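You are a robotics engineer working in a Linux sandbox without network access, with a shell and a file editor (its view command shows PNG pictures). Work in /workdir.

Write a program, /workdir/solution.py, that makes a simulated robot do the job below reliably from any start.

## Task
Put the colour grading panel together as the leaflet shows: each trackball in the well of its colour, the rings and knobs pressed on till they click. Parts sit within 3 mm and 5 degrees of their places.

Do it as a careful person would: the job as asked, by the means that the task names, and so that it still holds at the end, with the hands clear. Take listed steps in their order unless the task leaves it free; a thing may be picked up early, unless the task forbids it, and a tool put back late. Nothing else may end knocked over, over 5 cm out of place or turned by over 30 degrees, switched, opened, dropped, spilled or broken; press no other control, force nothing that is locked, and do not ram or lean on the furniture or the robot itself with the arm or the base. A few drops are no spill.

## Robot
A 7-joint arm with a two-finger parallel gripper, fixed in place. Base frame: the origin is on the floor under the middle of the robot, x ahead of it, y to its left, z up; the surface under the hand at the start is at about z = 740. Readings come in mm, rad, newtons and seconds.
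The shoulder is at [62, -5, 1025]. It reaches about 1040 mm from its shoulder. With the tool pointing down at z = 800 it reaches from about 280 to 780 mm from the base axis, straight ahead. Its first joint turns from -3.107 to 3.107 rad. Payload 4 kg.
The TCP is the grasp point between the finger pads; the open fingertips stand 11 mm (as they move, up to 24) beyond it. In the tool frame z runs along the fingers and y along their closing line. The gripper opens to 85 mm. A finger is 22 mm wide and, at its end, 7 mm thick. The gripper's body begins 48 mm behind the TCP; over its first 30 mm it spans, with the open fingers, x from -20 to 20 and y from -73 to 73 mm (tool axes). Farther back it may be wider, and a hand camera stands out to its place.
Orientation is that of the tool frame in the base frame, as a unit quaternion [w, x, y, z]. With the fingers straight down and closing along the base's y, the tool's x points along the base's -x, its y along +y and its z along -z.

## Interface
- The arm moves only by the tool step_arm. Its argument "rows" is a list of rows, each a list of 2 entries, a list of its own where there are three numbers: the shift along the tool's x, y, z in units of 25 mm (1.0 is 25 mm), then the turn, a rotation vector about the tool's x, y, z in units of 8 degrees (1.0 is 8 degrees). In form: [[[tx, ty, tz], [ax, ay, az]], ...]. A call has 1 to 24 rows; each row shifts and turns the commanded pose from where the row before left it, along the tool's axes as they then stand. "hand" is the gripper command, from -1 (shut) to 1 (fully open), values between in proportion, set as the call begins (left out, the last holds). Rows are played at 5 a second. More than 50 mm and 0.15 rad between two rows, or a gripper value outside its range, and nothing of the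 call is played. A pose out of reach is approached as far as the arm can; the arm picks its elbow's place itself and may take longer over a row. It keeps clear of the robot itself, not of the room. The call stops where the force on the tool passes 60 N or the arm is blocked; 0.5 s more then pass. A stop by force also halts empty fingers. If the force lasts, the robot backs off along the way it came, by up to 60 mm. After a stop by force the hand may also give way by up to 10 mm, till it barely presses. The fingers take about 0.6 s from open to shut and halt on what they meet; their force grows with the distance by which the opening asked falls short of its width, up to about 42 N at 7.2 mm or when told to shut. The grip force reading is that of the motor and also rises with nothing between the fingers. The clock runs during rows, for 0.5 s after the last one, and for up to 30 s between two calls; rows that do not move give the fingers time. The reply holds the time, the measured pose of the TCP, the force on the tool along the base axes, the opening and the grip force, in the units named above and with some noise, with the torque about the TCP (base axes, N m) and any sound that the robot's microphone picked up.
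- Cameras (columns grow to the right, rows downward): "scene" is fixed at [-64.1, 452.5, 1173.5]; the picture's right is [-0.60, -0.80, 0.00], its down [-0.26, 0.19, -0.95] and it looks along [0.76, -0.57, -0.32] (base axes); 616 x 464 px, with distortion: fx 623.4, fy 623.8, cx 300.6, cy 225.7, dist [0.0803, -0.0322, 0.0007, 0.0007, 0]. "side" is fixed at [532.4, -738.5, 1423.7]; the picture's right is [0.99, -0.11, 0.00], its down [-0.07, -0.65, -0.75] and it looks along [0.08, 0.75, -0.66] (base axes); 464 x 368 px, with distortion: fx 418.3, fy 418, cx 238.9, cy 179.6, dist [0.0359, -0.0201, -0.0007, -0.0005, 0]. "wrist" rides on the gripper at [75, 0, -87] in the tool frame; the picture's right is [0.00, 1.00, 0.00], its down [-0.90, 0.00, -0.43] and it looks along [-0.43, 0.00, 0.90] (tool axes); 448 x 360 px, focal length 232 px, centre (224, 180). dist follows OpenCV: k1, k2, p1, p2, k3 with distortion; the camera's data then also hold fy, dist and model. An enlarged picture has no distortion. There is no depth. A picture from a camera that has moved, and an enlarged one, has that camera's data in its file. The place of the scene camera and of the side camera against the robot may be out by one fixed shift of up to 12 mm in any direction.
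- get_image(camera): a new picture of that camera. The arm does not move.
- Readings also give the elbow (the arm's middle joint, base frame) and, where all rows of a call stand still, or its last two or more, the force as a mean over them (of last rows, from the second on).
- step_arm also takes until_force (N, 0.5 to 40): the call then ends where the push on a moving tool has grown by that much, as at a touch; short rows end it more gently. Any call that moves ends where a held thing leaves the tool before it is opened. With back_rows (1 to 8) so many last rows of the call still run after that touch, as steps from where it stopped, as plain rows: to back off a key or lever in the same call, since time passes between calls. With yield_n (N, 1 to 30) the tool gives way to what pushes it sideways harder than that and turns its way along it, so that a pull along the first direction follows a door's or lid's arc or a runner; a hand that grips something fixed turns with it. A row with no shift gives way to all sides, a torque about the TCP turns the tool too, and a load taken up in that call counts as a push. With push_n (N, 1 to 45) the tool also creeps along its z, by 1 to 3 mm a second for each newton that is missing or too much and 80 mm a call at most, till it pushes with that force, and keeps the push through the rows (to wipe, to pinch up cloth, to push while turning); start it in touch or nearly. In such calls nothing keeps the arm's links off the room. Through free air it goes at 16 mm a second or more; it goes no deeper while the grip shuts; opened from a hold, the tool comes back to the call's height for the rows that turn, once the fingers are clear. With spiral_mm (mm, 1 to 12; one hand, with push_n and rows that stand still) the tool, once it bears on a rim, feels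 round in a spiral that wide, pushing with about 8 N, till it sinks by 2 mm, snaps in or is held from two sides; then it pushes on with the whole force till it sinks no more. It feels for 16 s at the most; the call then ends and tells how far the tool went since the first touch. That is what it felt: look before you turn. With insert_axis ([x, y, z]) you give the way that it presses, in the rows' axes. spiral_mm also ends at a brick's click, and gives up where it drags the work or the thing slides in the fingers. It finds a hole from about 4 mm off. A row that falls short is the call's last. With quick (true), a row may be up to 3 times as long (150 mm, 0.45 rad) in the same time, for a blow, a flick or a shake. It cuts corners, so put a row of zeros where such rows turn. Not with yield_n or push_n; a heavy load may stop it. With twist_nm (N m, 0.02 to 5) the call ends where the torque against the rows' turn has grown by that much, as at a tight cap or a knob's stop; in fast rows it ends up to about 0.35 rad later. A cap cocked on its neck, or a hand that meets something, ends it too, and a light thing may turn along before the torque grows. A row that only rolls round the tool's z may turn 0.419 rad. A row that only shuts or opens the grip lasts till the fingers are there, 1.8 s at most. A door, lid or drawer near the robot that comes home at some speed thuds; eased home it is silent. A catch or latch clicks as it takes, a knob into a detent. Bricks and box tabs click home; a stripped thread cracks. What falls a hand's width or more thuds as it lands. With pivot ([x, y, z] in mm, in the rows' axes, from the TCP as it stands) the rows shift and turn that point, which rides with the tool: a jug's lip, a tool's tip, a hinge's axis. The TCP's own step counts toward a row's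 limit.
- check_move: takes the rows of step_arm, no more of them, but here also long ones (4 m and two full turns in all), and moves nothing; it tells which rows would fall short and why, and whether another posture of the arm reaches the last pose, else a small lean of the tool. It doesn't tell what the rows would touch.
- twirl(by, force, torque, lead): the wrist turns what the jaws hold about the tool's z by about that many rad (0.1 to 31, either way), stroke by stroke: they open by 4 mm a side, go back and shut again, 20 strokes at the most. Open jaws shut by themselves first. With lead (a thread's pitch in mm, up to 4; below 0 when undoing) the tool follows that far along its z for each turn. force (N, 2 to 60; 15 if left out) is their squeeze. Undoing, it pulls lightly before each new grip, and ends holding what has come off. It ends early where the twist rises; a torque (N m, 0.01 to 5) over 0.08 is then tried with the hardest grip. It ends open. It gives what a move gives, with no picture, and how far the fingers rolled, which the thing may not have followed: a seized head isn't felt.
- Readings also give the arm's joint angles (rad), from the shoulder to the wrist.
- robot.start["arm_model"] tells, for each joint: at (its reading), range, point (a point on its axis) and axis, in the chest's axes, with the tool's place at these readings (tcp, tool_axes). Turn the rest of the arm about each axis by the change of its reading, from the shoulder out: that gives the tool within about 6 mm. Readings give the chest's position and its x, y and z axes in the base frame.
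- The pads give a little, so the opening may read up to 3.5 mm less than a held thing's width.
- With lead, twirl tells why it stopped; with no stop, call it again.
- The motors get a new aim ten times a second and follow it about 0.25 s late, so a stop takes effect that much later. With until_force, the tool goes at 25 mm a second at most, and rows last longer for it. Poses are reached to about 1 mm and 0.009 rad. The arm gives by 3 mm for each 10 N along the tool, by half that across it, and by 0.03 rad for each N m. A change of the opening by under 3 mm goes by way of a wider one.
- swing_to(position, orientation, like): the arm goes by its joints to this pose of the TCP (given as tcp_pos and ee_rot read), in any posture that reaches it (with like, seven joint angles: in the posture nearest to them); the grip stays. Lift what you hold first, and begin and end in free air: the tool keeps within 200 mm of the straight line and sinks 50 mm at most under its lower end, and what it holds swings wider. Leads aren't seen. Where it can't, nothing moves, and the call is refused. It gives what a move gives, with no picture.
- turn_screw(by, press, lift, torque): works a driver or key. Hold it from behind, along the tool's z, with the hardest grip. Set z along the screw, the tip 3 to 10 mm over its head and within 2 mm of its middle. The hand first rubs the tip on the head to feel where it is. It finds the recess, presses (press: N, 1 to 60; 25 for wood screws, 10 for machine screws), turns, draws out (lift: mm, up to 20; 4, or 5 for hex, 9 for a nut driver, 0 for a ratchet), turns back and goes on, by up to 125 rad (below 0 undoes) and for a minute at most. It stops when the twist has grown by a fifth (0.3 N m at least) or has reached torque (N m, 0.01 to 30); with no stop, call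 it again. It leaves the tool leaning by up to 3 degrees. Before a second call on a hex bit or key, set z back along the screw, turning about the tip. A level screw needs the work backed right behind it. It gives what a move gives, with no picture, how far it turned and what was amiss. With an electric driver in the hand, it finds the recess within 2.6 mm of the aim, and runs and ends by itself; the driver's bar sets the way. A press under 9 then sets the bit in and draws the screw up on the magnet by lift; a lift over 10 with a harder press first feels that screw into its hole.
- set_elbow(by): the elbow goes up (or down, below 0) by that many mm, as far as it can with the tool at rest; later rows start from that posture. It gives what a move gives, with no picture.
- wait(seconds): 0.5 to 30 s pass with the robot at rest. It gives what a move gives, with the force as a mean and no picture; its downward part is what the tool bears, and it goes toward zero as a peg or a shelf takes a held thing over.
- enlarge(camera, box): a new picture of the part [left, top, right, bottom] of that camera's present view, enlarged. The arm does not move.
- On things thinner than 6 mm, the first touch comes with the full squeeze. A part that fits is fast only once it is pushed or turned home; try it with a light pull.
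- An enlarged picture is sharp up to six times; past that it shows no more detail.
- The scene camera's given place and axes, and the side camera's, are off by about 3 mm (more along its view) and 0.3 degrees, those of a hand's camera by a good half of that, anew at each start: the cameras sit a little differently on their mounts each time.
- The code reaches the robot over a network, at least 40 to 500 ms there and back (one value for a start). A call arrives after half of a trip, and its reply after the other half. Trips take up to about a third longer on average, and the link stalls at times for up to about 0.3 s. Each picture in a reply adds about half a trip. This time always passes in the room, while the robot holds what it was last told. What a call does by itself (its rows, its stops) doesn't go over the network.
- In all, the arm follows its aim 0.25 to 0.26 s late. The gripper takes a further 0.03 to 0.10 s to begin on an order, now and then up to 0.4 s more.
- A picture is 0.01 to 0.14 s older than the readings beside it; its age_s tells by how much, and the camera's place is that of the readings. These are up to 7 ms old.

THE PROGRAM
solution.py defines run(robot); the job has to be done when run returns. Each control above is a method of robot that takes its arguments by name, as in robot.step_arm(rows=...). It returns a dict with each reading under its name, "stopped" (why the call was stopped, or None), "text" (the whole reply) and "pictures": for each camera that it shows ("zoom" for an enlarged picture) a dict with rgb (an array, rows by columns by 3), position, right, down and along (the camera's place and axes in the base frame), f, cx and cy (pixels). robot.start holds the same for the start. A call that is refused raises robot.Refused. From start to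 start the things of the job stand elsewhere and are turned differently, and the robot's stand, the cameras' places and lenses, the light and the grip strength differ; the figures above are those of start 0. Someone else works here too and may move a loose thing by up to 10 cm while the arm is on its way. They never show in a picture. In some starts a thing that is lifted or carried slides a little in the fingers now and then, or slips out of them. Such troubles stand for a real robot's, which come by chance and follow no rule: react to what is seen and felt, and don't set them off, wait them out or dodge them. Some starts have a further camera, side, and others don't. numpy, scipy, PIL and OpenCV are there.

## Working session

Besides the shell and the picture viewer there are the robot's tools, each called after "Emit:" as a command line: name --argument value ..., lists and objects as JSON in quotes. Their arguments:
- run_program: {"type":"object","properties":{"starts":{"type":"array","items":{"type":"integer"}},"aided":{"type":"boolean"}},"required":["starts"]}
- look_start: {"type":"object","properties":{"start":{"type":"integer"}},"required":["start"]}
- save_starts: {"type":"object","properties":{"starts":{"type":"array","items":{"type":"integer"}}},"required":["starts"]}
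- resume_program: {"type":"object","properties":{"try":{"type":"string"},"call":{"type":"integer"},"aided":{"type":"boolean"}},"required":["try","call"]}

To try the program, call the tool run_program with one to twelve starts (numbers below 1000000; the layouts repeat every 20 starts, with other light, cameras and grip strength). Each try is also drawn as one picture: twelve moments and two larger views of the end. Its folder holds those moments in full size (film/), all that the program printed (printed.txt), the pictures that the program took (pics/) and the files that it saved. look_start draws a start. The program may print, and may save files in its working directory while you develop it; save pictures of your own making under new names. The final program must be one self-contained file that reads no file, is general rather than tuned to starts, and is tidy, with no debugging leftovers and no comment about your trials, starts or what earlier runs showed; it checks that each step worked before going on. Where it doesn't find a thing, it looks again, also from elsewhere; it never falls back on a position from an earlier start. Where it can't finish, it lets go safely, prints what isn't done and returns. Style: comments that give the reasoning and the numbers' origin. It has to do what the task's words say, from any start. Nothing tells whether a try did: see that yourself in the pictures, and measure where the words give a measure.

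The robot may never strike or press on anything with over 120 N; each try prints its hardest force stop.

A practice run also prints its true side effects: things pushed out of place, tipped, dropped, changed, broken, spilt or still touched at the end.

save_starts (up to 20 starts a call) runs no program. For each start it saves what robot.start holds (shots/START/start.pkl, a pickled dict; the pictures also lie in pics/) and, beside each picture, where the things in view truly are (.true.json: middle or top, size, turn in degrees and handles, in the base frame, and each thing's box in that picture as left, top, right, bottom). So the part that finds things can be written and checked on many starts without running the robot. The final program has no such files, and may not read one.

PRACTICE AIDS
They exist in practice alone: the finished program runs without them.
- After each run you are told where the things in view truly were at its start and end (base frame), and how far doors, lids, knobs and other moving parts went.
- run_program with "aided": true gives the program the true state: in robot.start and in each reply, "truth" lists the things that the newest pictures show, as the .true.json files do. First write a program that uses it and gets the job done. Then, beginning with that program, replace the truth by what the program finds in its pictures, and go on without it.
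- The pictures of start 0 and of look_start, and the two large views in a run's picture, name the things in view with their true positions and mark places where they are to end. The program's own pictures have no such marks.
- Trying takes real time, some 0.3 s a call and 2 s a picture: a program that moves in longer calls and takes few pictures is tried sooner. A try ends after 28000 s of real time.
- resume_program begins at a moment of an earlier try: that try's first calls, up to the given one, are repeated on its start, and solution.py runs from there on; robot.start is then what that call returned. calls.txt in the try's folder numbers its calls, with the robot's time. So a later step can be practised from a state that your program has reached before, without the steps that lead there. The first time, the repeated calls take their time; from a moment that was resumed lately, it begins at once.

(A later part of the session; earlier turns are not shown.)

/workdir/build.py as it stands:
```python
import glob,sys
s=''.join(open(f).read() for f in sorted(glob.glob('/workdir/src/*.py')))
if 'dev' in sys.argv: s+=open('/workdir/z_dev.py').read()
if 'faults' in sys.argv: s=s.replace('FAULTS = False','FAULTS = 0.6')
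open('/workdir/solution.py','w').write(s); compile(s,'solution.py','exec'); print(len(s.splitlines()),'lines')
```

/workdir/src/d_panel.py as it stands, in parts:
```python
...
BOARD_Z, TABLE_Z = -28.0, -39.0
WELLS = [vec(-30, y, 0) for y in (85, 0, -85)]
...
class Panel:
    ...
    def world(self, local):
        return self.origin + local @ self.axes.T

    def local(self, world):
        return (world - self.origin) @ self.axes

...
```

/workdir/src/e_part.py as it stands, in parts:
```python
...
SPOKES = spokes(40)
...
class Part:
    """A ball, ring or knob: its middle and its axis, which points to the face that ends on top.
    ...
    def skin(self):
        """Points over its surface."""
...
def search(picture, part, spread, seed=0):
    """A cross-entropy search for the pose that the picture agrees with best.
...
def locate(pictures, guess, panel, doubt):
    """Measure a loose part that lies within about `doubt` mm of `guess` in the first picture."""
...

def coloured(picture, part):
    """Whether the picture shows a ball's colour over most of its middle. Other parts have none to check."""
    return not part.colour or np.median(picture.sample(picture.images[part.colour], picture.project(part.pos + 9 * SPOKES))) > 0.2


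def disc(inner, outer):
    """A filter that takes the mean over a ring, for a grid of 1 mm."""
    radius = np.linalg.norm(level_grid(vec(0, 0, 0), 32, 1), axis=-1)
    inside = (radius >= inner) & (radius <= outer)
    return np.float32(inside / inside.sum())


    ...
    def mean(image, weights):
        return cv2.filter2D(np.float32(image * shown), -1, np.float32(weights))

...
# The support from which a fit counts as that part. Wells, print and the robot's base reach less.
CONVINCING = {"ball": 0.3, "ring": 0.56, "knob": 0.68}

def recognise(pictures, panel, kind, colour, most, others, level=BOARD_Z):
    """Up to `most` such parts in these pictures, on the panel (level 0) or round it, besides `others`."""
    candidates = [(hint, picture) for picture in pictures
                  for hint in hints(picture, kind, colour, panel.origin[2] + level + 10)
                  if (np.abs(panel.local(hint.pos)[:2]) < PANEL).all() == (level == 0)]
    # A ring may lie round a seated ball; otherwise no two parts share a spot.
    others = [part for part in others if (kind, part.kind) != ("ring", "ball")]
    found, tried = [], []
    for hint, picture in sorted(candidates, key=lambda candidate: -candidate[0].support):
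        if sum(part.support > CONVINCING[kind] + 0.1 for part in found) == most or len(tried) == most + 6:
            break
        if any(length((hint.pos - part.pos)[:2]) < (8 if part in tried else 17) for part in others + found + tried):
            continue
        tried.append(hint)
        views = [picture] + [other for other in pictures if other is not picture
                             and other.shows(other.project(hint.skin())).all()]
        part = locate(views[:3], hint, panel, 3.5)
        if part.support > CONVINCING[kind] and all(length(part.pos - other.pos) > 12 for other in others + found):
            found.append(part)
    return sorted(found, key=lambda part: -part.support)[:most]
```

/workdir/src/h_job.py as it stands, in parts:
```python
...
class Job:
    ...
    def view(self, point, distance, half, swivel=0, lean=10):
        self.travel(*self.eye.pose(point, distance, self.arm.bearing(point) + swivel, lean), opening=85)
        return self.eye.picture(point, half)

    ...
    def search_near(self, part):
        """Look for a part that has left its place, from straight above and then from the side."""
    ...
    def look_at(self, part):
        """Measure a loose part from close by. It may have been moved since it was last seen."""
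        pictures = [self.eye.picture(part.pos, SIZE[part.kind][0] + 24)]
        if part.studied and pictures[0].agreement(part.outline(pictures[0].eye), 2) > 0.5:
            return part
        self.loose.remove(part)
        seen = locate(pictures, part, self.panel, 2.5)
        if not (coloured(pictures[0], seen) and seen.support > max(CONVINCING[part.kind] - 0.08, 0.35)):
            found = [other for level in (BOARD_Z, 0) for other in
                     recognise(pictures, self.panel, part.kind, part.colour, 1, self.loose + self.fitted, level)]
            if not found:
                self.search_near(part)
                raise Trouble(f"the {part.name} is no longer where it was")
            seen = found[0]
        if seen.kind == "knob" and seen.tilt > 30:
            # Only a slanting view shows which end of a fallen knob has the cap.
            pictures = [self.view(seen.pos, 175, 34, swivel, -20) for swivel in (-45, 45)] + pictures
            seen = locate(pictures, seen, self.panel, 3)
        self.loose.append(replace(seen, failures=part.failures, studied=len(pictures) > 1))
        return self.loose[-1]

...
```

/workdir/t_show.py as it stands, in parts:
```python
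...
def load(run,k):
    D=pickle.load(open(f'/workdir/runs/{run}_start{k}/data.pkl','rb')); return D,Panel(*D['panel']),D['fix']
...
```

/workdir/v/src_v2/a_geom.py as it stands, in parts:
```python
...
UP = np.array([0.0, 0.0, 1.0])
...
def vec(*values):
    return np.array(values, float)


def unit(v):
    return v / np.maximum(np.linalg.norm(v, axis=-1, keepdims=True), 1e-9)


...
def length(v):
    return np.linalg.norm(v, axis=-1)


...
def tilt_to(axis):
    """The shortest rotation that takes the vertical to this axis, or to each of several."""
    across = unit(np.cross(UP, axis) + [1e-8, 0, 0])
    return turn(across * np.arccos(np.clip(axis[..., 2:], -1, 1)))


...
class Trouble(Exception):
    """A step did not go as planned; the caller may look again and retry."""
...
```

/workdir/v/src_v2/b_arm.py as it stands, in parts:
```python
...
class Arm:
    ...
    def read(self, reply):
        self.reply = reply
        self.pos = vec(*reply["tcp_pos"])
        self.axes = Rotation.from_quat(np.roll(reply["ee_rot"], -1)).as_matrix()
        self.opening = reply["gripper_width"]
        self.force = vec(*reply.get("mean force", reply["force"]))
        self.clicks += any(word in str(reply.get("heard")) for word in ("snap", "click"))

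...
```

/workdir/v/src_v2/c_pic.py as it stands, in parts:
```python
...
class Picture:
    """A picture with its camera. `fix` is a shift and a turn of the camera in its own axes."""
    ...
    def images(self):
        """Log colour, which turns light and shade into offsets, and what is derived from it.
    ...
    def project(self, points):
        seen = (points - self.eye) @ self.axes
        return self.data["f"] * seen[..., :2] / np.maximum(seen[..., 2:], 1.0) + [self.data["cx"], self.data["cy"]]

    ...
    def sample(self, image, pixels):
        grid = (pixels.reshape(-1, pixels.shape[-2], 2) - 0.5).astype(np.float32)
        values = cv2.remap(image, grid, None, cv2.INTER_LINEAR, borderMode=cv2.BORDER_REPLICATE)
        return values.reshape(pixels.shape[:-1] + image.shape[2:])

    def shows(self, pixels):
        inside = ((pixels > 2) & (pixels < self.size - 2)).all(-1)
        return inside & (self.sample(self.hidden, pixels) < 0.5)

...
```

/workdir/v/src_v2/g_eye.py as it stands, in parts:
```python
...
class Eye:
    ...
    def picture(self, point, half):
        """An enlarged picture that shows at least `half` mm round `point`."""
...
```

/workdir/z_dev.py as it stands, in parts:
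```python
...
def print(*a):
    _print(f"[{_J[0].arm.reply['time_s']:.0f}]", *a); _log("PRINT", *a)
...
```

```bash
cd /workdir && awk '/FAULT red ball/,/fit ring/' runs/016_start35/log.txt | grep -v "^track\|^recover\|step_ . {'until\|^plan" | sed -e 's/^loose.*\(red ball[^;]*\).*/loose \1/' | cut -c1-150 | head -150
```

```text
FAULT red ball at [-40.9   7.5  65.6]
  #89 t163 step_ 13  [-38.6 -16.1  65.7] y8 l0 F[-0.1 -1.1  0. ] w0.0 thud, thud, thud the held thing left the tool
search_near
  #90 t164 step_ 5 {'hand': 1.0} [-90.  -11.5 202.4] y-3 l10 F[0.7 0.5 1. ] w85.0  
  #91 pic 23
loose ring[-137.8 -187.9  -21.3] t0 h149 s0.87; ring[-154.8 -280.9  -21.3] t0 h-127 s0.83; ring[  38.2 -306.9  -23.2] t19 h-90 s0.81; knob[-197.9 -107
  #92 t168 step_ 10 {'hand': 1.0} [-18.    7.3 205.7] y47 l10 F[ 0.  -0.5 -0.2] w85.0  
  #93 pic 24
loose ring[-137.8 -187.9  -21.3] t0 h149 s0.87; ring[-154.8 -280.9  -21.3] t0 h-127 s0.83; ring[  38.2 -306.9  -23.2] t19 h-90 s0.81; knob[-197.9 -107
PRINT Trying again: the red ball slipped out.
  #94 t169 step_ 2  [-18.1   7.3 205.6] y46 l10 F[ 0.2 -0.4 -0.7] w85.0  
  #95 t172 step_ 10 {'hand': 1.0} [-50.4   2.6 230.5] y-1 l10 F[ 0.2  0.5 -0.1] w85.0  
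  #96 pic 25
  #97 t175 step_ 8 {'hand': 1.0} [-105.5  252.5  252.3] y25 l10 F[-0.1 -0.6  0.6] w85.0  
  #98 pic 26
  #99 t177 step_ 7 {'hand': 1.0} [-106.1   22.8  251.3] y25 l10 F[-0.3  0.8  0.3] w85.0  
  #100 pic 27
  #101 t180 step_ 7 {'hand': 1.0} [-105.6 -207.   252.4] y25 l10 F[-0.4 -0.4  0.1] w85.0  
  #102 pic 28
  #103 t182 step_ 5 {'hand': 1.0} [  14.7 -250.1  253.3] y25 l10 F[ 0.1 -0.1  0.1] w85.0  
  #104 pic 29
  #105 t185 step_ 8 {'hand': 1.0} [ 36.   -8.6 257. ] y25 l5 F[-0.2  0.5 -0.7] w85.0  
  #106 pic 30
  #107 t187 step_ 7 {'hand': 1.0} [ 36.  221.3 254.7] y25 l5 F[0.4 0.3 0.2] w85.0  
  #108 pic 31
loose ring[-137.7 -187.7  -21.3] t0 h149 s0.87; ring[-154.7 -280.7  -21.3] t0 h-127 s0.83; ring[  38.3 -306.8  -23.2] t19 h-90 s0.81; knob[-197.8 -107
  #109 t192 step_ 7 {'hand': 1.0} [-162.2   93.7  258.9] y0 l25 F[-0.2  1.4 -0.1] w85.0  
  #110 pic 32
  #111 t194 step_ 4 {'hand': 1.0} [-163.2    0.3  259.2] y0 l25 F[-0.4  0.2 -0.7] w85.0  
  #112 pic 33
  #113 t196 step_ 4 {'hand': 1.0} [-163.7  -89.9  258.7] y0 l25 F[ 0.8 -1.4 -0.4] w85.0  
  #114 pic 34
  #115 t197 step_ 4 {'hand': 1.0} [-77.9 -91.  258.2] y-0 l25 F[0.1 0.6 0.6] w85.0  
  #116 pic 35
  #117 t199 step_ 4 {'hand': 1.0} [-79.5   1.3 258.9] y0 l25 F[ 0.   0.6 -0.1] w85.0  
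  #118 pic 36
  #119 t201 step_ 4 {'hand': 1.0} [-79.1  94.2 259.3] y0 l25 F[ 0.8  0.2 -0.2] w85.0  
  #120 pic 37
loose ring[-137.7 -187.7  -21.3] t0 h149 s0.87; ring[-154.7 -280.7  -21.3] t0 h-127 s0.83; ring[  38.3 -306.8  -23.2] t19 h-90 s0.81; knob[-197.8 -107
  #121 t204 step_ 9 {'hand': 1.0} [-235.4  343.7  253.8] y-25 l10 F[0.3 0.6 0. ] w85.0  
  #122 pic 38
  #123 t207 step_ 10 {'hand': 1.0} [-236.8   21.1  252.7] y-25 l10 F[-0.2 -0.3  0. ] w85.0  
  #124 pic 39
  #125 t210 step_ 10 {'hand': 1.0} [-237.7 -299.9  252.2] y-25 l10 F[ 1.  -0.6  0.4] w85.0  
  #126 pic 40
  #127 t213 step_ 8 {'hand': 1.0} [  34.4 -288.8  248.8] y-25 l15 F[0.3 0.7 0.7] w85.0  
  #128 pic 41
  #129 t216 step_ 9 {'hand': 1.0} [ 57.1  23.3 252.1] y-25 l10 F[-0.4 -1.1 -0.1] w85.0  
  #130 pic 42
  #131 t219 step_ 10 {'hand': 1.0} [ 32.9 219.4 244.8] y-25 l16 F[0.1 0.3 0.2] w85.0  time_s: 219.1 tcp_pos: [667.8, 198.8, 1024.0] ee_rot: [0.03, 0.9
  #132 t220 step_ 2  [ 33.3 217.8 249.5] y-25 l16 F[-0.3 -0.1  0.2] w85.0  time_s: 220.0 tcp_pos: [668.2, 197.2, 1028.7] ee_rot: [0.026, 0.966, -0.216
  #133 t232 swing 0  [ 14.  364.3 294.7] y-25 l20 F[ 0.2 -0.4 -0.2] w85.0  
  #134 t234 step_ 8 {'hand': 1.0} [ 14.4 365.3 239.4] y-25 l20 F[-0.6  0.7  0.3] w85.0  
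  #135 pic 43
loose red ball[ 187.6 -501.3  -21. ] t0 h0 s0.40
  #136 t243 step_ 24 {'hand': 0.18} [ 180.5 -494.6   53.8] y-30 l40 F[ 0.  -0.5 -0.1] w49.9  
look_at red ball[ 187.6 -501.3  -21. ] t0 h0 s0.40
  #137 pic 44
search_near
  #138 t246 step_ 7 {'hand': 1.0} [  84.1 -426.5  170.2] y-35 l30 F[ 0.7 -0.5  0.4] w85.3  
  #139 pic 45
loose red ball[  66.3 -583.2  -21. ] t0 h0 s0.44
PRINT Trying again: the red ball is no longer where it was.
  #140 t247 step_ 2  [  84.2 -426.3  169.6] y-35 l30 F[0.1 0.1 0.6] w85.3  
  #141 t251 step_ 13 {'hand': 1.0} [-49.9   2.6 230. ] y-2 l10 F[ 0.3 -0.1  0.9] w85.3  
  #142 pic 46
  #143 t256 step_ 17 {'hand': 0.18} [  62.6 -579.    59. ] y-40 l30 F[ 0.6  0.2 -0.2] w49.8  
look_at red ball[  66.1 -583.2  -21. ] t0 h0 s0.44
  #144 pic 47
 -> red ball[  69.  -585.7  -21. ] t0 h0 s0.42
  #145 t258 step_ 2 {'hand': 0.18} [  64.6 -582.9   37. ] y-40 l30 F[ 0.3 -0.1  0.5] w49.8  
  #150 t266 step_ 2 {'hand': -1.0} [  64.2 -582.    -4.4] y-40 l30 F[0.4 0.2 0.2] w4.3  
  #151 t268 step_ 2 {'hand': 0.18} [  64.  -582.    -4.7] y-40 l30 F[ 0.9  0.4 -0.1] w50.5  
search_near
  #152 t270 step_ 9 {'hand': 1.0} [  -8.4 -511.3  180.8] y-43 l25 F[-0.5  0.1  0.3] w85.2  
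  #153 pic 48
loose red ball[  64.4 -583.6  -21. ] t0 h0 s0.42
PRINT Trying again: the fingers missed the red ball.
  #154 t272 step_ 2  [  -8.6 -511.5  179.6] y-43 l25 F[0.  0.4 0.3] w85.2  
  #155 t276 step_ 14 {'hand': 1.0} [-50.6   2.2 230.9] y-2 l10 F[-0.2  0.5 -0.8] w85.2  
  #156 pic 49
  #157 t281 step_ 17 {'hand': 0.18} [  61.  -579.6   60.2] y-40 l30 F[ 0.  -0.4 -0.2] w50.6  
look_at red ball[  64.3 -583.7  -21. ] t0 h0 s0.42
  #158 pic 50
 -> red ball[ 115.1 -577.9  -21. ] t0 h0 s0.42
  #159 t284 step_ 4 {'hand': 0.18} [ 107.4 -573.5   59.1] y-30 l40 F[-0.4 -0.3  0.8] w50.6  
look_at red ball[ 115.1 -577.9  -21. ] t0 h0 s0.42
  #160 pic 51
search_near
  #161 t286 step_ 5 {'hand': 1.0} [  34.3 -506.4  180.8] y-41 l25 F[-0.1  0.4  0. ] w85.3  
  #162 pic 52
loose red ball[  65.4 -584.   -21. ] t0 h0 s0.40
PRINT Trying again: the red ball is no longer where it was.
  #163 t288 step_ 2  [  34.4 -506.4  180.4] y-41 l25 F[ 1.5 -1.3 -0.5] w85.3  
  #164 t292 step_ 14 {'hand': 1.0} [-50.8   3.6 229.8] y-2 l10 F[-0.2 -0.4  0.3] w85.3  
  #165 pic 53
  #166 t297 step_ 17 {'hand': 0.18} [  60.1 -579.4   57.9] y-40 l30 F[-0.1 -0.6  0.1] w50.2  
look_at red ball[  65.2 -584.   -21. ] t0 h0 s0.40
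  #167 pic 54
 -> red ball[  87.6 -615.1  -21. ] t0 h0 s0.50
  #168 t299 step_ 3 {'hand': 0.18} [  79.8 -608.5   58.1] y-40 l40 F[-0.2 -0.7 -0.3] w50.2  
look_at red ball[  87.6 -615.1  -21. ] t0 h0 s0.50
  #169 pic 55
search_near
  #170 t302 step_ 5 {'hand': 1.0} [   9.3 -538.   180.1] y-44 l25 F[-0.5  0.2 -0.5] w85.0  
  #171 pic 56
loose red ball[  63.5 -584.6  -21. ] t0 h0 s0.39
PRINT Trying again: the red ball is no longer where it was.
  #172 t304 step_ 2  [   9.8 -537.8  179.6] y-44 l25 F[-0.6 -0.2 -0.3] w85.0  
  #173 t307 step_ 15 {'hand': 1.0} [-49.4   3.6 230.6] y-2 l10 F[ 0.2 -0.5 -0.3] w85.0  
  #174 pic 57
  #175 t313 step_ 17 {'hand': 0.18} [  59.  -581.4   58.9] y-40 l30 F[0.2 0.  0.3] w50.3  
look_at red ball[  63.7 -584.7  -21. ] t0 h0 s0.39
  #176 pic 58
 -> red ball[  85.6 -612.9  -21. ] t0 h0 s0.47
  #177 t316 step_ 3 {'hand': 0.18} [  78.7 -606.6   58.6] y-40 l40 F[-0.7 -0.8 -0.8] w50.3  
look_at red ball[  85.6 -612.9  -21. ] t0 h0 s0.47
  #178 pic 59
search_near
  #179 t318 step_ 5 {'hand': 1.0} [   7.4 -536.6  183.4] y-44 l25 F[0.  0.8 1. ] w85.1  
  #180 pic 60
loose red ball[  64.  -585.6  -21. ] t0 h0 s0.42
PRINT Trying again: the red ball is no longer where it was.
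  #181 t320 step_ 2  [   7.4 -536.5  183. ] y-44 l25 F[-0.7  0.5  0.3] w85.1  
  #182 t324 step_ 15 {'hand': 1.0} [-51.4   2.7 231.6] y-2 l10 F[ 0.1 -0.3 -0.2] w85.1  
  #183 pic 61
  #184 t329 step_ 17 {'hand': 0.18} [  60.2 -581.7   59.8] y-40 l30 F[-0.6 -0.5  0.7] w50.4  
look_at red ball[  63.9 -585.5  -21. ] t0 h0 s0.42
  #185 pic 62
 -> red ball[  64.8 -584.5  -21. ] t0 h0 s0.36
  #186 t331 step_ 2 {'hand': 0.18} [  60.3 -580.7   37. ] y-40 l30 F[ 0.3  0.3 -0.3] w50.4  
  #192 t339 step_ 2 {'hand': -1.0} [  60.7 -580.8   -4.1] y-40 l30 F[-0.3 -0.4  0.2] w4.6  
  #193 t340 step_ 2 {'hand': 0.18} [  60.6 -580.8   -4.2] y-40 l30 F[-0.2  0.  -0.2] w50.1  
search_near
  #194 t343 step_ 10 {'hand': 1.0} [ -12.8 -508.   182.2] y-44 l25 F[ 0.5 -0.2  0.6] w85.2  
  #195 pic 63
loose red ball[  64.5 -583.3  -21. ] t0 h0 s0.46
PRINT Trying again: the fingers missed the red ball.
  #196 t345 step_ 2  [ -12.7 -508.3  181.6] y-44 l25 F[ 0.1  0.2 -0.5] w85.2  
  #197 t348 step_ 14 {'hand': 1.0} [-52.6   4.  229.4] y-2 l10 F[-0.3 -0.4  0.7] w85.2  
  #198 pic 64
  #199 t353 step_ 17 {'hand': 0.18} [  59.7 -579.    59. ] y-40 l30 F[-0.3  0.1 -1.3] w50.0  
look_at red ball[  64.6 -583.2  -21. ] t0 h0 s0.46
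  #200 pic 65
 -> red ball[  64.1 -583.6  -21. ] t0 h0 s0.38
  #201 t356 step_ 2 {'hand': 0.18} [  59.9 -580.5   37.2] y-40 l30 F[-0.4 -0.6  0.2] w50.0  
  #206 t362 step_ 2 {'hand': -1.0} [  59.3 -579.6   -4.4] y-40 l30 F[0.6 0.  0.8] w4.1  
  #207 t364 step_ 2 {'hand': 0.18} [  59.1 -579.7   -5.4] y-40 l30 F[-0.5  0.1 -0.6] w50.0  
search_near
  #208 t366 step_ 9 {'hand': 1.0} [ -14.4 -508.5  182.3] y-43 l25 F[-0.4  0.1 -0.2] w84.4  
```

```bash
cd /workdir && for k in 30 35; do echo == $k; grep -n "FAULT knob\|PRINT.*knob\|look_at knob\| -> knob\|^set_down\|^let_go\|^loose\|==== fit knob" runs/016_start$k/log.txt | sed -e 's/ring\[[^;]*;//g; s/red ball[^;]*;//' | awk -F: '$1>330' | cut -c1-210 | tail -62; done
```

```text
== 30
335:look_at knob[115.   90.9 -30.5] t0 h-175 s0.99
337: -> knob[115.2  90.9 -30.5] t0 h1 s0.97
357:let_go
360:===== fit knob[42.  35.  11.5] t0 h0 s0.00
363:look_at knob[-84.6 176.8 -19.5] t0 h148 s0.98
365: -> knob[-84.4 176.5 -19.5] t0 h49 s0.98
374:FAULT knob at [-84.5 176.   61.4]
379:loose knob[-206.   172.6  -28.8] t90 h-180 s0.99; knob[-123.3 -152.4  -19.5] t0 h111 s0.98; knob[-84.2 175.4 -19.5] t0 h-15 s0.97
380:PRINT Trying again: the knob slipped out.
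388:look_at knob[-84.4 175.1 -19.5] t0 h-15 s0.97
390: -> knob[-84.5 175.2 -19.5] t0 h66 s0.96
411:let_go
414:===== fit knob[ 42.  -35.   11.5] t0 h0 s0.00
417:look_at knob[-123.1 -152.8  -19.5] t0 h111 s0.98
419: -> knob[-123.1 -152.7  -19.5] t0 h165 s0.99
439:let_go
442:===== fit knob[  42.  -105.    11.5] t0 h0 s0.00
444:look_at knob[-206.   172.   -28.8] t90 h-180 s0.99
450: -> knob[-205.8  171.5  -28.8] t90 h180 s0.81
453:look_at knob[-205.8  171.5  -28.8] t90 h180 s0.81
455: -> knob[-205.8  171.5  -28.8] t90 h180 s0.81
465:set_down
466:FAULT knob at [-212.1  176.1   30.6]
471:loose 
474:loose 
475:PRINT Trying again: the knob slipped out.
493:loose 
506:loose 
522:loose knob[-243.1 -291.2  -28.8] t90 h179 s0.69
524:look_at knob[-243.1 -291.2  -28.8] t90 h179 s0.69
530: -> knob[-246.2 -289.3  -28.8] t90 h-180 s0.13
533:look_at knob[-246.2 -289.3  -28.8] t90 h-180 s0.13
538:loose knob[-242.6 -260.8  -28.8] t90 h-1 s0.74
539:PRINT Trying again: the knob is no longer where it was.
546:look_at knob[-242.4 -260.8  -28.8] t90 h-1 s0.74
552: -> knob[-242.6 -270.8  -28.8] t90 h0 s0.16
555:look_at knob[-242.6 -270.8  -28.8] t90 h0 s0.16
560:loose 
563:loose 
564:PRINT Trying again: the knob is no longer where it was.
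582:loose 
595:loose 
608:loose 
609:PRINT Giving up: no knob is to be seen.
631:PRINT Not done: knob
== 35
342:loose    knob[-198.1 -107.8  -30.5] t0 h41 s0.99; knob[-206.7   83.7  -28.8] t90 h177 s0.98; knob[ 91.9 241.2 -19.5] t0 h58 s0.98; knob[ -76.  -201.8  -19.5] t0 h23 s0.97; red ball[  59.3 -579.9  -21. ] t0 
364:loose    knob[-198.1 -107.8  -30.5] t0 h41 s0.99; knob[-206.7   83.7  -28.8] t90 h177 s0.98; knob[ 91.9 241.2 -19.5] t0 h58 s0.98; knob[ -76.1 -201.8  -19.5] t0 h23 s0.97; red ball[  54.6 -588.5  -21. ] t0 
386:loose    knob[-198.1 -107.9  -30.5] t0 h41 s0.99; knob[-206.8   83.6  -28.8] t90 h177 s0.98; knob[ 91.8 241.2 -19.5] t0 h58 s0.98; knob[ -76.1 -201.9  -19.5] t0 h23 s0.97; red ball[ 235.5 -587.2  -21. ] t0 
400:loose    knob[-198.  -107.8  -30.5] t0 h41 s0.99; knob[-206.6   83.7  -28.8] t90 h177 s0.98; knob[ 92.  241.2 -19.5] t0 h58 s0.98; knob[ -75.9 -201.9  -19.5] t0 h23 s0.97; red ball[ 223.3 -594.2  -21. ] t0 
427:let_go
455:let_go
458:===== fit knob[ 42.  105.   11.5] t0 h0 s0.00
461:look_at knob[ 92.2 241.  -19.5] t0 h58 s0.98
463: -> knob[ 92.5 240.8 -19.5] t0 h31 s0.91
473:FAULT knob at [ 73.8 183.3  63.5]
478:loose  knob[-197.8 -108.   -30.5] t0 h41 s0.99; knob[-206.4   83.5  -28.8] t90 h177 s0.98; knob[ -75.8 -202.1  -19.5] t0 h23 s0.97;  knob[ 69.7 181.5 -19.5] t0 h138 s0.99
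479:PRINT Trying again: the knob slipped out.
487:look_at knob[ 69.7 181.7 -19.5] t0 h138 s0.99
489: -> knob[ 69.6 181.7 -19.5] t0 h159 s0.95
510:let_go
513:===== fit knob[42.  35.  11.5] t0 h0 s0.00
515:look_at knob[-206.7   83.6  -28.8] t90 h177 s0.98
520:loose  knob[-198.2 -107.8  -30.5] t0 h41 s0.99; knob[ -76.3 -202.   -19.5] t0 h23 s0.97; red ball[ 222.7 -594.6  -21. ] t0 h0 s0.44
523:loose  knob[-198.2 -107.8  -30.5] t0 h41 s0.99; knob[ -76.3 -202.   -19.5] t0 h23 s0.97; red ball[ 222.7 -594.6  -21. ] t0 h0 s0.44
524:PRINT Trying again: the knob is no longer where it was.
532:look_at knob[ -75.9 -201.6  -19.5] t0 h23 s0.97
534: -> knob[ -75.6 -201.3  -19.5] t0 h157 s0.99
544:FAULT knob at [ -75.7 -200.6   19.9]
549:loose  knob[-197.9 -107.5  -30.5] t0 h41 s0.99;  knob[ -76.6 -200.9  -19.5] t0 h-178 s0.97
550:PRINT Trying again: the knob slipped out.
558:look_at knob[ -76.9 -201.   -19.5] t0 h-178 s0.97
560: -> knob[ -76.8 -200.8  -19.5] t0 h148 s0.99
581:let_go
584:===== fit knob[ 42.  -35.   11.5] t0 h0 s0.00
587:look_at knob[-198.2 -107.8  -30.5] t0 h41 s0.99
589: -> knob[-198.3 -107.8  -30.5] t0 h-177 s0.98
609:let_go
612:===== fit knob[  42.  -105.    11.5] t0 h0 s0.00
625:loose  red ball[ 223.2 -594.3  -21. ] t0 h0 s0.44
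638:loose  red ball[ 223.2 -594.3  -21. ] t0 h0 s0.44
651:loose  red ball[ 223.2 -594.3  -21. ] t0 h0 s0.44
652:PRINT Giving up: no knob is to be seen.
670:PRINT Not done: red ball, ring, knob
```

```bash
cd /workdir && grep -n "pic " runs/016_start30/log.txt | awk -F: '$1>505 && $1<565' | tr '\n' ' ' && python t_show.py 016 35 43 45 47 50 54 62 && cp v/show.png v/s35.png && python t_show.py 016 30 $(grep -n "pic " runs/016_start30/log.txt | awk -F: '$1>523 && $1<556' | awk '{print $NF}' | head -9)
```

```text
508:  #340 pic 79 510:  #342 pic 80 512:  #344 pic 81 514:  #346 pic 82 516:  #348 pic 83 521:  #353 pic 84 525:  #355 pic 85 527:  #357 pic 86 529:  #359 pic 87 534:  #361 pic 88 537:  #363 pic 89 543:  #366 pic 90 547:  #368 pic 91 549:  #370 pic 92 551:  #372 pic 93 556:  #374 pic 94 559:  #376 pic 95 562:  #378 pic 96 
```

View /workdir/v/s35.png

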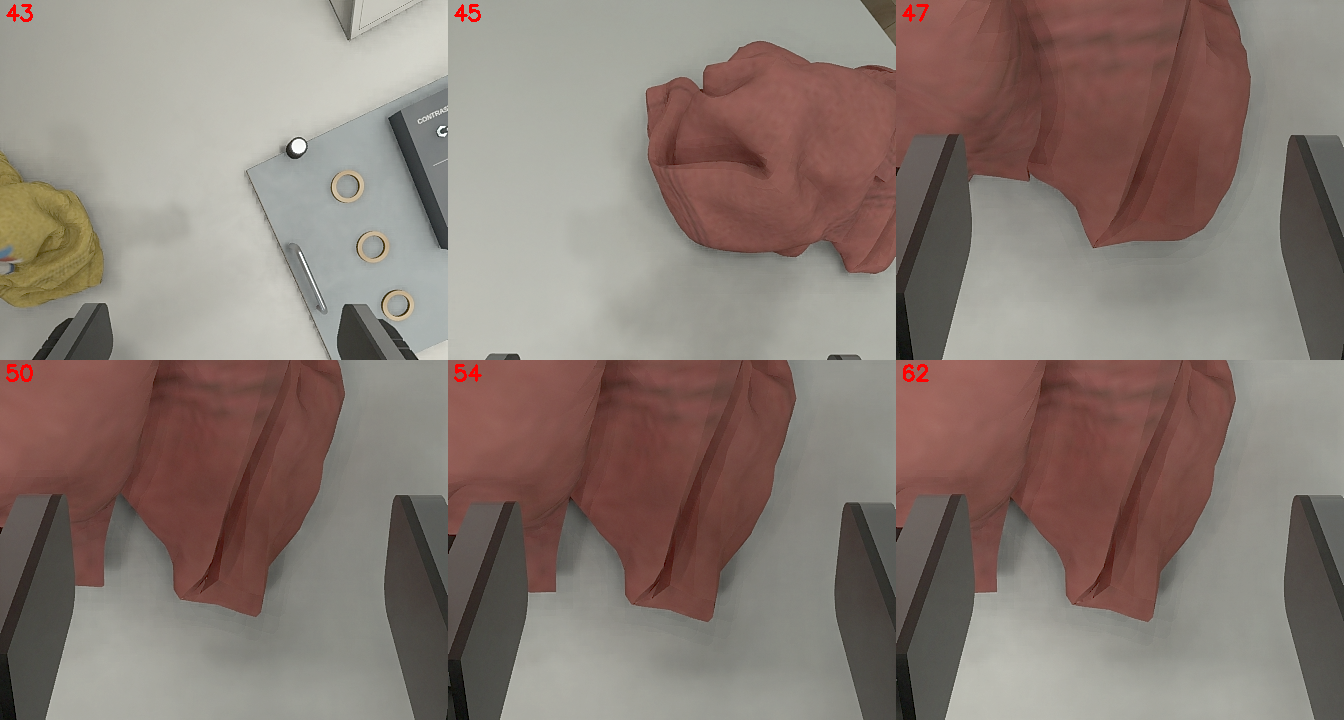

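View /workdir/v/show.png

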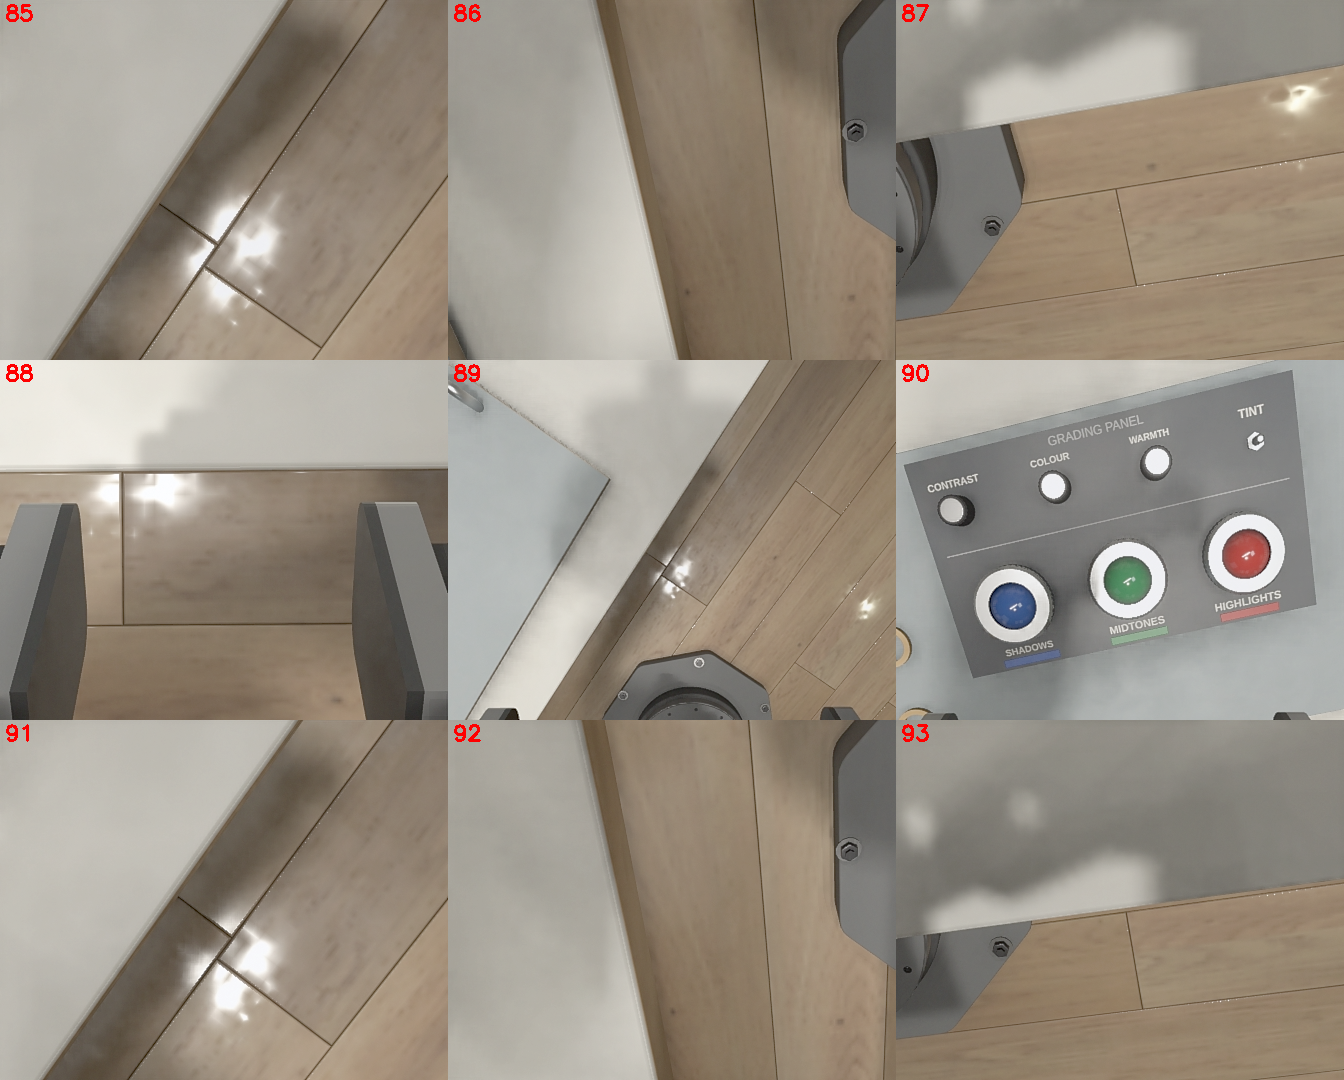

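```bash
cd /workdir && cat > t_col.py <<'EOF'
from t_show import *
import re
def meas(pic,part):
    across=SPOKES@tilt_to(unit(pic.eye-part.pos)).T
    a,b=(pic.sample(pic.images[part.colour],pic.project(part.pos+r*across)) for r in (9,25))
    return np.median(a),np.mean(b>0.5*np.median(a))
real=[];fake=[]
for d in sorted(glob.glob('runs/01[456]_start*')):
    run,k=d[5:8],d.split('start')[1]; D,P,fix=load(run,k); L=open(d+'/log.txt').read()
    for i,col,xyz,s in re.findall(r'pic (\d+)\n -> (\w+) ball\[([^\]]*)\] \S+ \S+ s(\S+)',L):
        p=Part('ball',P.world(vec(*xyz.split())),colour=col); m=meas(Picture(D['pics'][int(i)]['pic'],fix),p)
        (fake if abs(P.local(p.pos)[1])>450 else real).append((*m,float(s)))
    # survey
    first=re.search(r'loose (.*)',L).group(1)
    for col,xyz,s in re.findall(r'(\w+) ball\[([^\]]*)\] \S+ \S+ s([\d.]+)',first):
        p=Part('ball',P.world(vec(*xyz.split())),colour=col)
        for s_ in D['pics'][2:11]:
            pic=Picture(s_['pic'],fix)
            if pic.shows(pic.project(p.skin())).all(): real.append((*meas(pic,p),float(s)))
    # seated, at the end
    if 'together' in L:
        for s_ in D['pics'][-11:]:
            pic=Picture(s_['pic'],fix)
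            for w,col in zip(WELLS,('blue','green','red')):
                p=Part('ball',P.world(w+5*UP),colour=col)
                if pic.shows(pic.project(p.skin())).all(): real.append((*meas(pic,p),1))
real=np.array(real); print(len(real),np.percentile(real,[0,2,50,98,100],axis=0)); print(np.array(fake))
EOF
OMP_NUM_THREADS=1 python t_col.py; cat shots/*/pics/*.true.json | grep -o '"name": "[^"]*"' | sort | uniq -c | sort -rn
```

```text
236 [[0.41 0.   0.63]
 [0.43 0.   0.65]
 [0.62 0.   0.92]
 [1.23 0.01 1.02]
 [1.28 0.12 1.03]]
[[0.59 0.55 0.42]
 [0.59 1.   0.42]
 [0.58 0.7  0.5 ]
 [0.6  0.72 0.47]
 [0.61 0.38 0.36]
 [0.63 0.45 0.38]
 [0.63 0.42 0.47]
 [0.57 0.5  0.41]
 [0.6  0.45 0.44]]
    240 "name": "panel knob"
    180 "name": "trackball ring"
     60 "name": "red trackball"
     60 "name": "green trackball"
     60 "name": "blue trackball"
     48 "name": "panel parts board"
     42 "name": "grading panel"
      9 "name": "grading panel leaflet"
      3 "name": "yellow t-shirt"
```

```bash
cd /workdir && python - <<'EOF'
def rep(old,new):
    global s
    assert s.count(old)==1,(s.count(old),old); s=s.replace(old,new)
p='src/e_part.py'; s=open(p).read()
old=s[s.index("def coloured(picture, part):"):s.index("def disc(inner, outer):")]
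rep(old,'''def coloured(picture, part):
    """Whether a ball's colour fills its outline and ends there, as a cloth's would not. Other parts pass."""
    if not part.colour:
        return True
    across = SPOKES @ tilt_to(unit(picture.eye - part.pos)).T
    inside, outside = (picture.sample(picture.images[part.colour], picture.project(part.pos + radius * across))
                       for radius in (9, 25))
    return np.median(inside) > 0.2 and np.mean(outside > 0.5 * np.median(inside)) < 0.22


''')
rep('''        if part.support > CONVINCING[kind] and all(length(part.pos - other.pos) > 12 for other in others + found):
''','''        new = all(length(part.pos - other.pos) > 12 for other in others + found)
        if new and part.support > CONVINCING[kind] and coloured(picture, part):
''')
open(p,'w').write(s)
EOF
grep -h " -> knob.* t\(9\|8\|1[0-9][0-9]\)" runs/01[3456]*/log.txt | sed 's/.* s//' | sort | tr '\n' ' '
```

```text
0.13 0.16 0.25 0.48 0.54 0.56 0.56 0.57 0.59 0.62 0.62 0.62 0.62 0.63 0.64 0.64 0.65 0.65 0.66 0.67 0.67 0.67 0.67 0.67 0.68 0.69 0.69 0.71 0.71 0.74 0.74 0.77 0.77 0.78 0.81 0.81 
```

```bash
cd /workdir && grep -n -B8 -A8 " -> knob.* s0.25" runs/01[3456]*/log.txt | cut -c1-200; grep -h " -> knob.* t\(9\|8\|1[0-9][0-9]\).* s0.[45]" runs/01[3456]*/log.txt
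```

```text
runs/013_start0/log.txt-296-plan 4.9 held[-6.   0.  20.9] lean80.0 roll0.0 s0.00 slack 7 slide [0. 0. 0.] pick [-124.5 -164.1    1.9] goal knob[-135.  -234.   -19.5] t0 h0 s0.62 12.6s
runs/013_start0/log.txt-297-  #201 t408 step_ 3 {'hand': -0.19} [-123.9 -163.5   57.5] y-19 l10 F[0.1 0.  0.1] w33.9  
runs/013_start0/log.txt-298-look_at knob[-133.4 -160.9  -17.7] t90 h-19 s0.62
runs/013_start0/log.txt-299-  #202 pic 40
runs/013_start0/log.txt-300-  #203 t412 step_ 8 {'hand': 1.0} [-134.8 -148.9   75.5] y-64 l20 F[-0.1  0.2  0.4] w85.3  
runs/013_start0/log.txt-301-  #204 pic 41
runs/013_start0/log.txt-302-  #205 t416 step_ 13 {'hand': 1.0} [-141.5 -160.3   74.5] y26 l20 F[-0.2 -0.3 -0.2] w85.3  
runs/013_start0/log.txt-303-  #206 pic 42
runs/013_start0/log.txt:304: -> knob[-136.8 -157.2  -17.8] t90 h167 s0.25
runs/013_start0/log.txt-305-plan 9.6 held[ 3.   0.  22.4] lean-110.0 roll0.0 s0.00 slack 7 slide [0. 0. 0.] pick [-132.1 -158.3    4.3] goal knob[-135.  -234.   -17.8] t90 h-27 s0.25 18.0s
runs/013_start0/log.txt-306-  #207 t435 step_ 6 {'hand': -0.19} [-129.8 -157.7   59.1] y-14 l20 F[-0.3  0.9  0.4] w34.4  
runs/013_start0/log.txt-307-look_at knob[-136.8 -157.2  -17.8] t90 h167 s0.25
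runs/013_start0/log.txt-308-  #208 pic 43
runs/013_start0/log.txt-309-  #209 t439 step_ 8 {'hand': 1.0} [-133.5 -148.3   72.8] y-65 l20 F[-0.1 -0.7  1.3] w84.6  
runs/013_start0/log.txt-310-  #210 pic 44
runs/013_start0/log.txt-311-  #211 t443 step_ 13 {'hand': 1.0} [-140.7 -160.    73.8] y26 l20 F[0.3 0.5 0.2] w84.6  
runs/013_start0/log.txt-312-  #212 pic 45
 -> knob[-208.8   61.3  -28.8] t90 h172 s0.54
 -> knob[-136.9   90.8  -17.8] t90 h10 s0.57
 -> knob[  13.1 -319.7  -28.8] t90 h-95 s0.59
 -> knob[-27.1 -44.6  10.2] t90 h-90 s0.56
 -> knob[-27.1 -44.6  10.2] t90 h-90 s0.56
 -> knob[-109.7  179.6  -15.8] t106 h-101 s0.48
```

```bash
cd /workdir && python - <<'EOF'
def rep(old,new):
    global s
    assert s.count(old)==1,(s.count(old),old); s=s.replace(old,new)
p='src/h_job.py'; s=open(p).read()
old=s[s.index("        if not (coloured(pictures[0], seen) and seen.support"):s.index("        self.loose.append(replace(seen, failures")]
rep(old,'''        if seen.support < CONVINCING[part.kind] - 0.08 or not coloured(pictures[0], seen):
            seen = next((other for level in (BOARD_Z, 0) for other in recognise(
                pictures, self.panel, part.kind, part.colour, 1, self.loose + self.fitted, level)), None)
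        if seen and seen.kind == "knob" and seen.tilt > 30:
            # Only a slanting view shows which end of a fallen knob has the cap.
            pictures = [self.view(seen.pos, 175, 34, swivel, -20) for swivel in (-45, 45)] + pictures
            seen = locate(pictures, seen, self.panel, 3)
        if not seen or seen.support < 0.35:
            self.search_near(part)
            raise Trouble(f"the {part.name} is no longer where it was")
''')
open(p,'w').write(s)
p='src/e_part.py'; s=open(p).read()
rep('CONVINCING = {"ball": 0.3,','CONVINCING = {"ball": 0.35,')
open(p,'w').write(s)
EOF
python build.py dev; grep -h " -> .*ball" runs/01[3456]*/log.txt | sed 's/.* s//' | sort | head -30 | tr '\n' ' '; for f in runs/01[3456]*/log.txt; do grep -m1 "^loose" $f | grep -o "ball[^;]*" | sed 's/.* s//'; done | sort | head -12 | tr '\n' ' '
```

```text
1540 lines
0.36 0.38 0.41 0.42 0.42 0.44 0.47 0.47 0.50 0.66 0.67 0.67 0.67 0.69 0.69 0.69 0.70 0.70 0.70 0.71 0.72 0.72 0.73 0.73 0.73 0.73 0.74 0.74 0.74 0.75 0.56 0.63 0.64 0.64 0.65 0.65 0.65 0.65 0.65 0.65 0.66 0.66 
```

```bash
cd /workdir && grep -n -B50 -A12 "no longer where" runs/016_start22/log.txt | grep -v "pic \|step_\|track" | cut -c1-220
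```

```text
420-plan 0.3 held[ 0.   0.  19.4] lean0.0 roll0.0 s0.00 slack 7 slide [0. 0. 0.] pick [ 35.5 -15.3  27.9] goal knob[ 42.  -35.   11.5] t0 h0 s0.00 0.2s
422-look_at knob[ 35.5 -15.3   8.5] t0 h129 s0.88
424- -> knob[ 35.8 -15.2   8.5] t0 h-25 s0.97
425-plan 0.3 held[ 0.   0.  19.4] lean0.0 roll0.0 s0.00 slack 7 slide [0. 0. 0.] pick [ 35.8 -15.2  27.9] goal knob[ 42.  -35.   11.5] t0 h0 s0.00 0.2s
432-press_on
436-load held[ 0.5 -0.  19.3] lean-0.3 roll0.0 s0.97
438- -> held[ 0.6  0.5 19.5] lean-0.5 roll0.3 s1.00
446-let_go
449-===== fit knob[  42.  -105.    11.5] t0 h0 s0.00
451-look_at knob[-135.4 -178.5  -17.8] t90 h40 s0.62
457- -> knob[-134.7 -178.7  -17.8] t90 h39 s0.74
458-plan 2.7 held[ 3.   0.  20.9] lean65.0 roll0.0 s0.00 slack 7 slide [0. 0. 0.] pick [-129.9 -174.8    2.4] goal knob[   7.8 -198.6  -15.2] t35 h0 s0.74 6.0s
460-look_at knob[-134.7 -178.7  -17.8] t90 h39 s0.74
462-search_near
465-loose knob[-117.3 -125.5  -17.8] t90 h40 s0.95
466:PRINT Trying again: the knob is no longer where it was.
467-recover
473-look_at knob[-116.2 -125.3  -17.8] t90 h40 s0.95
```

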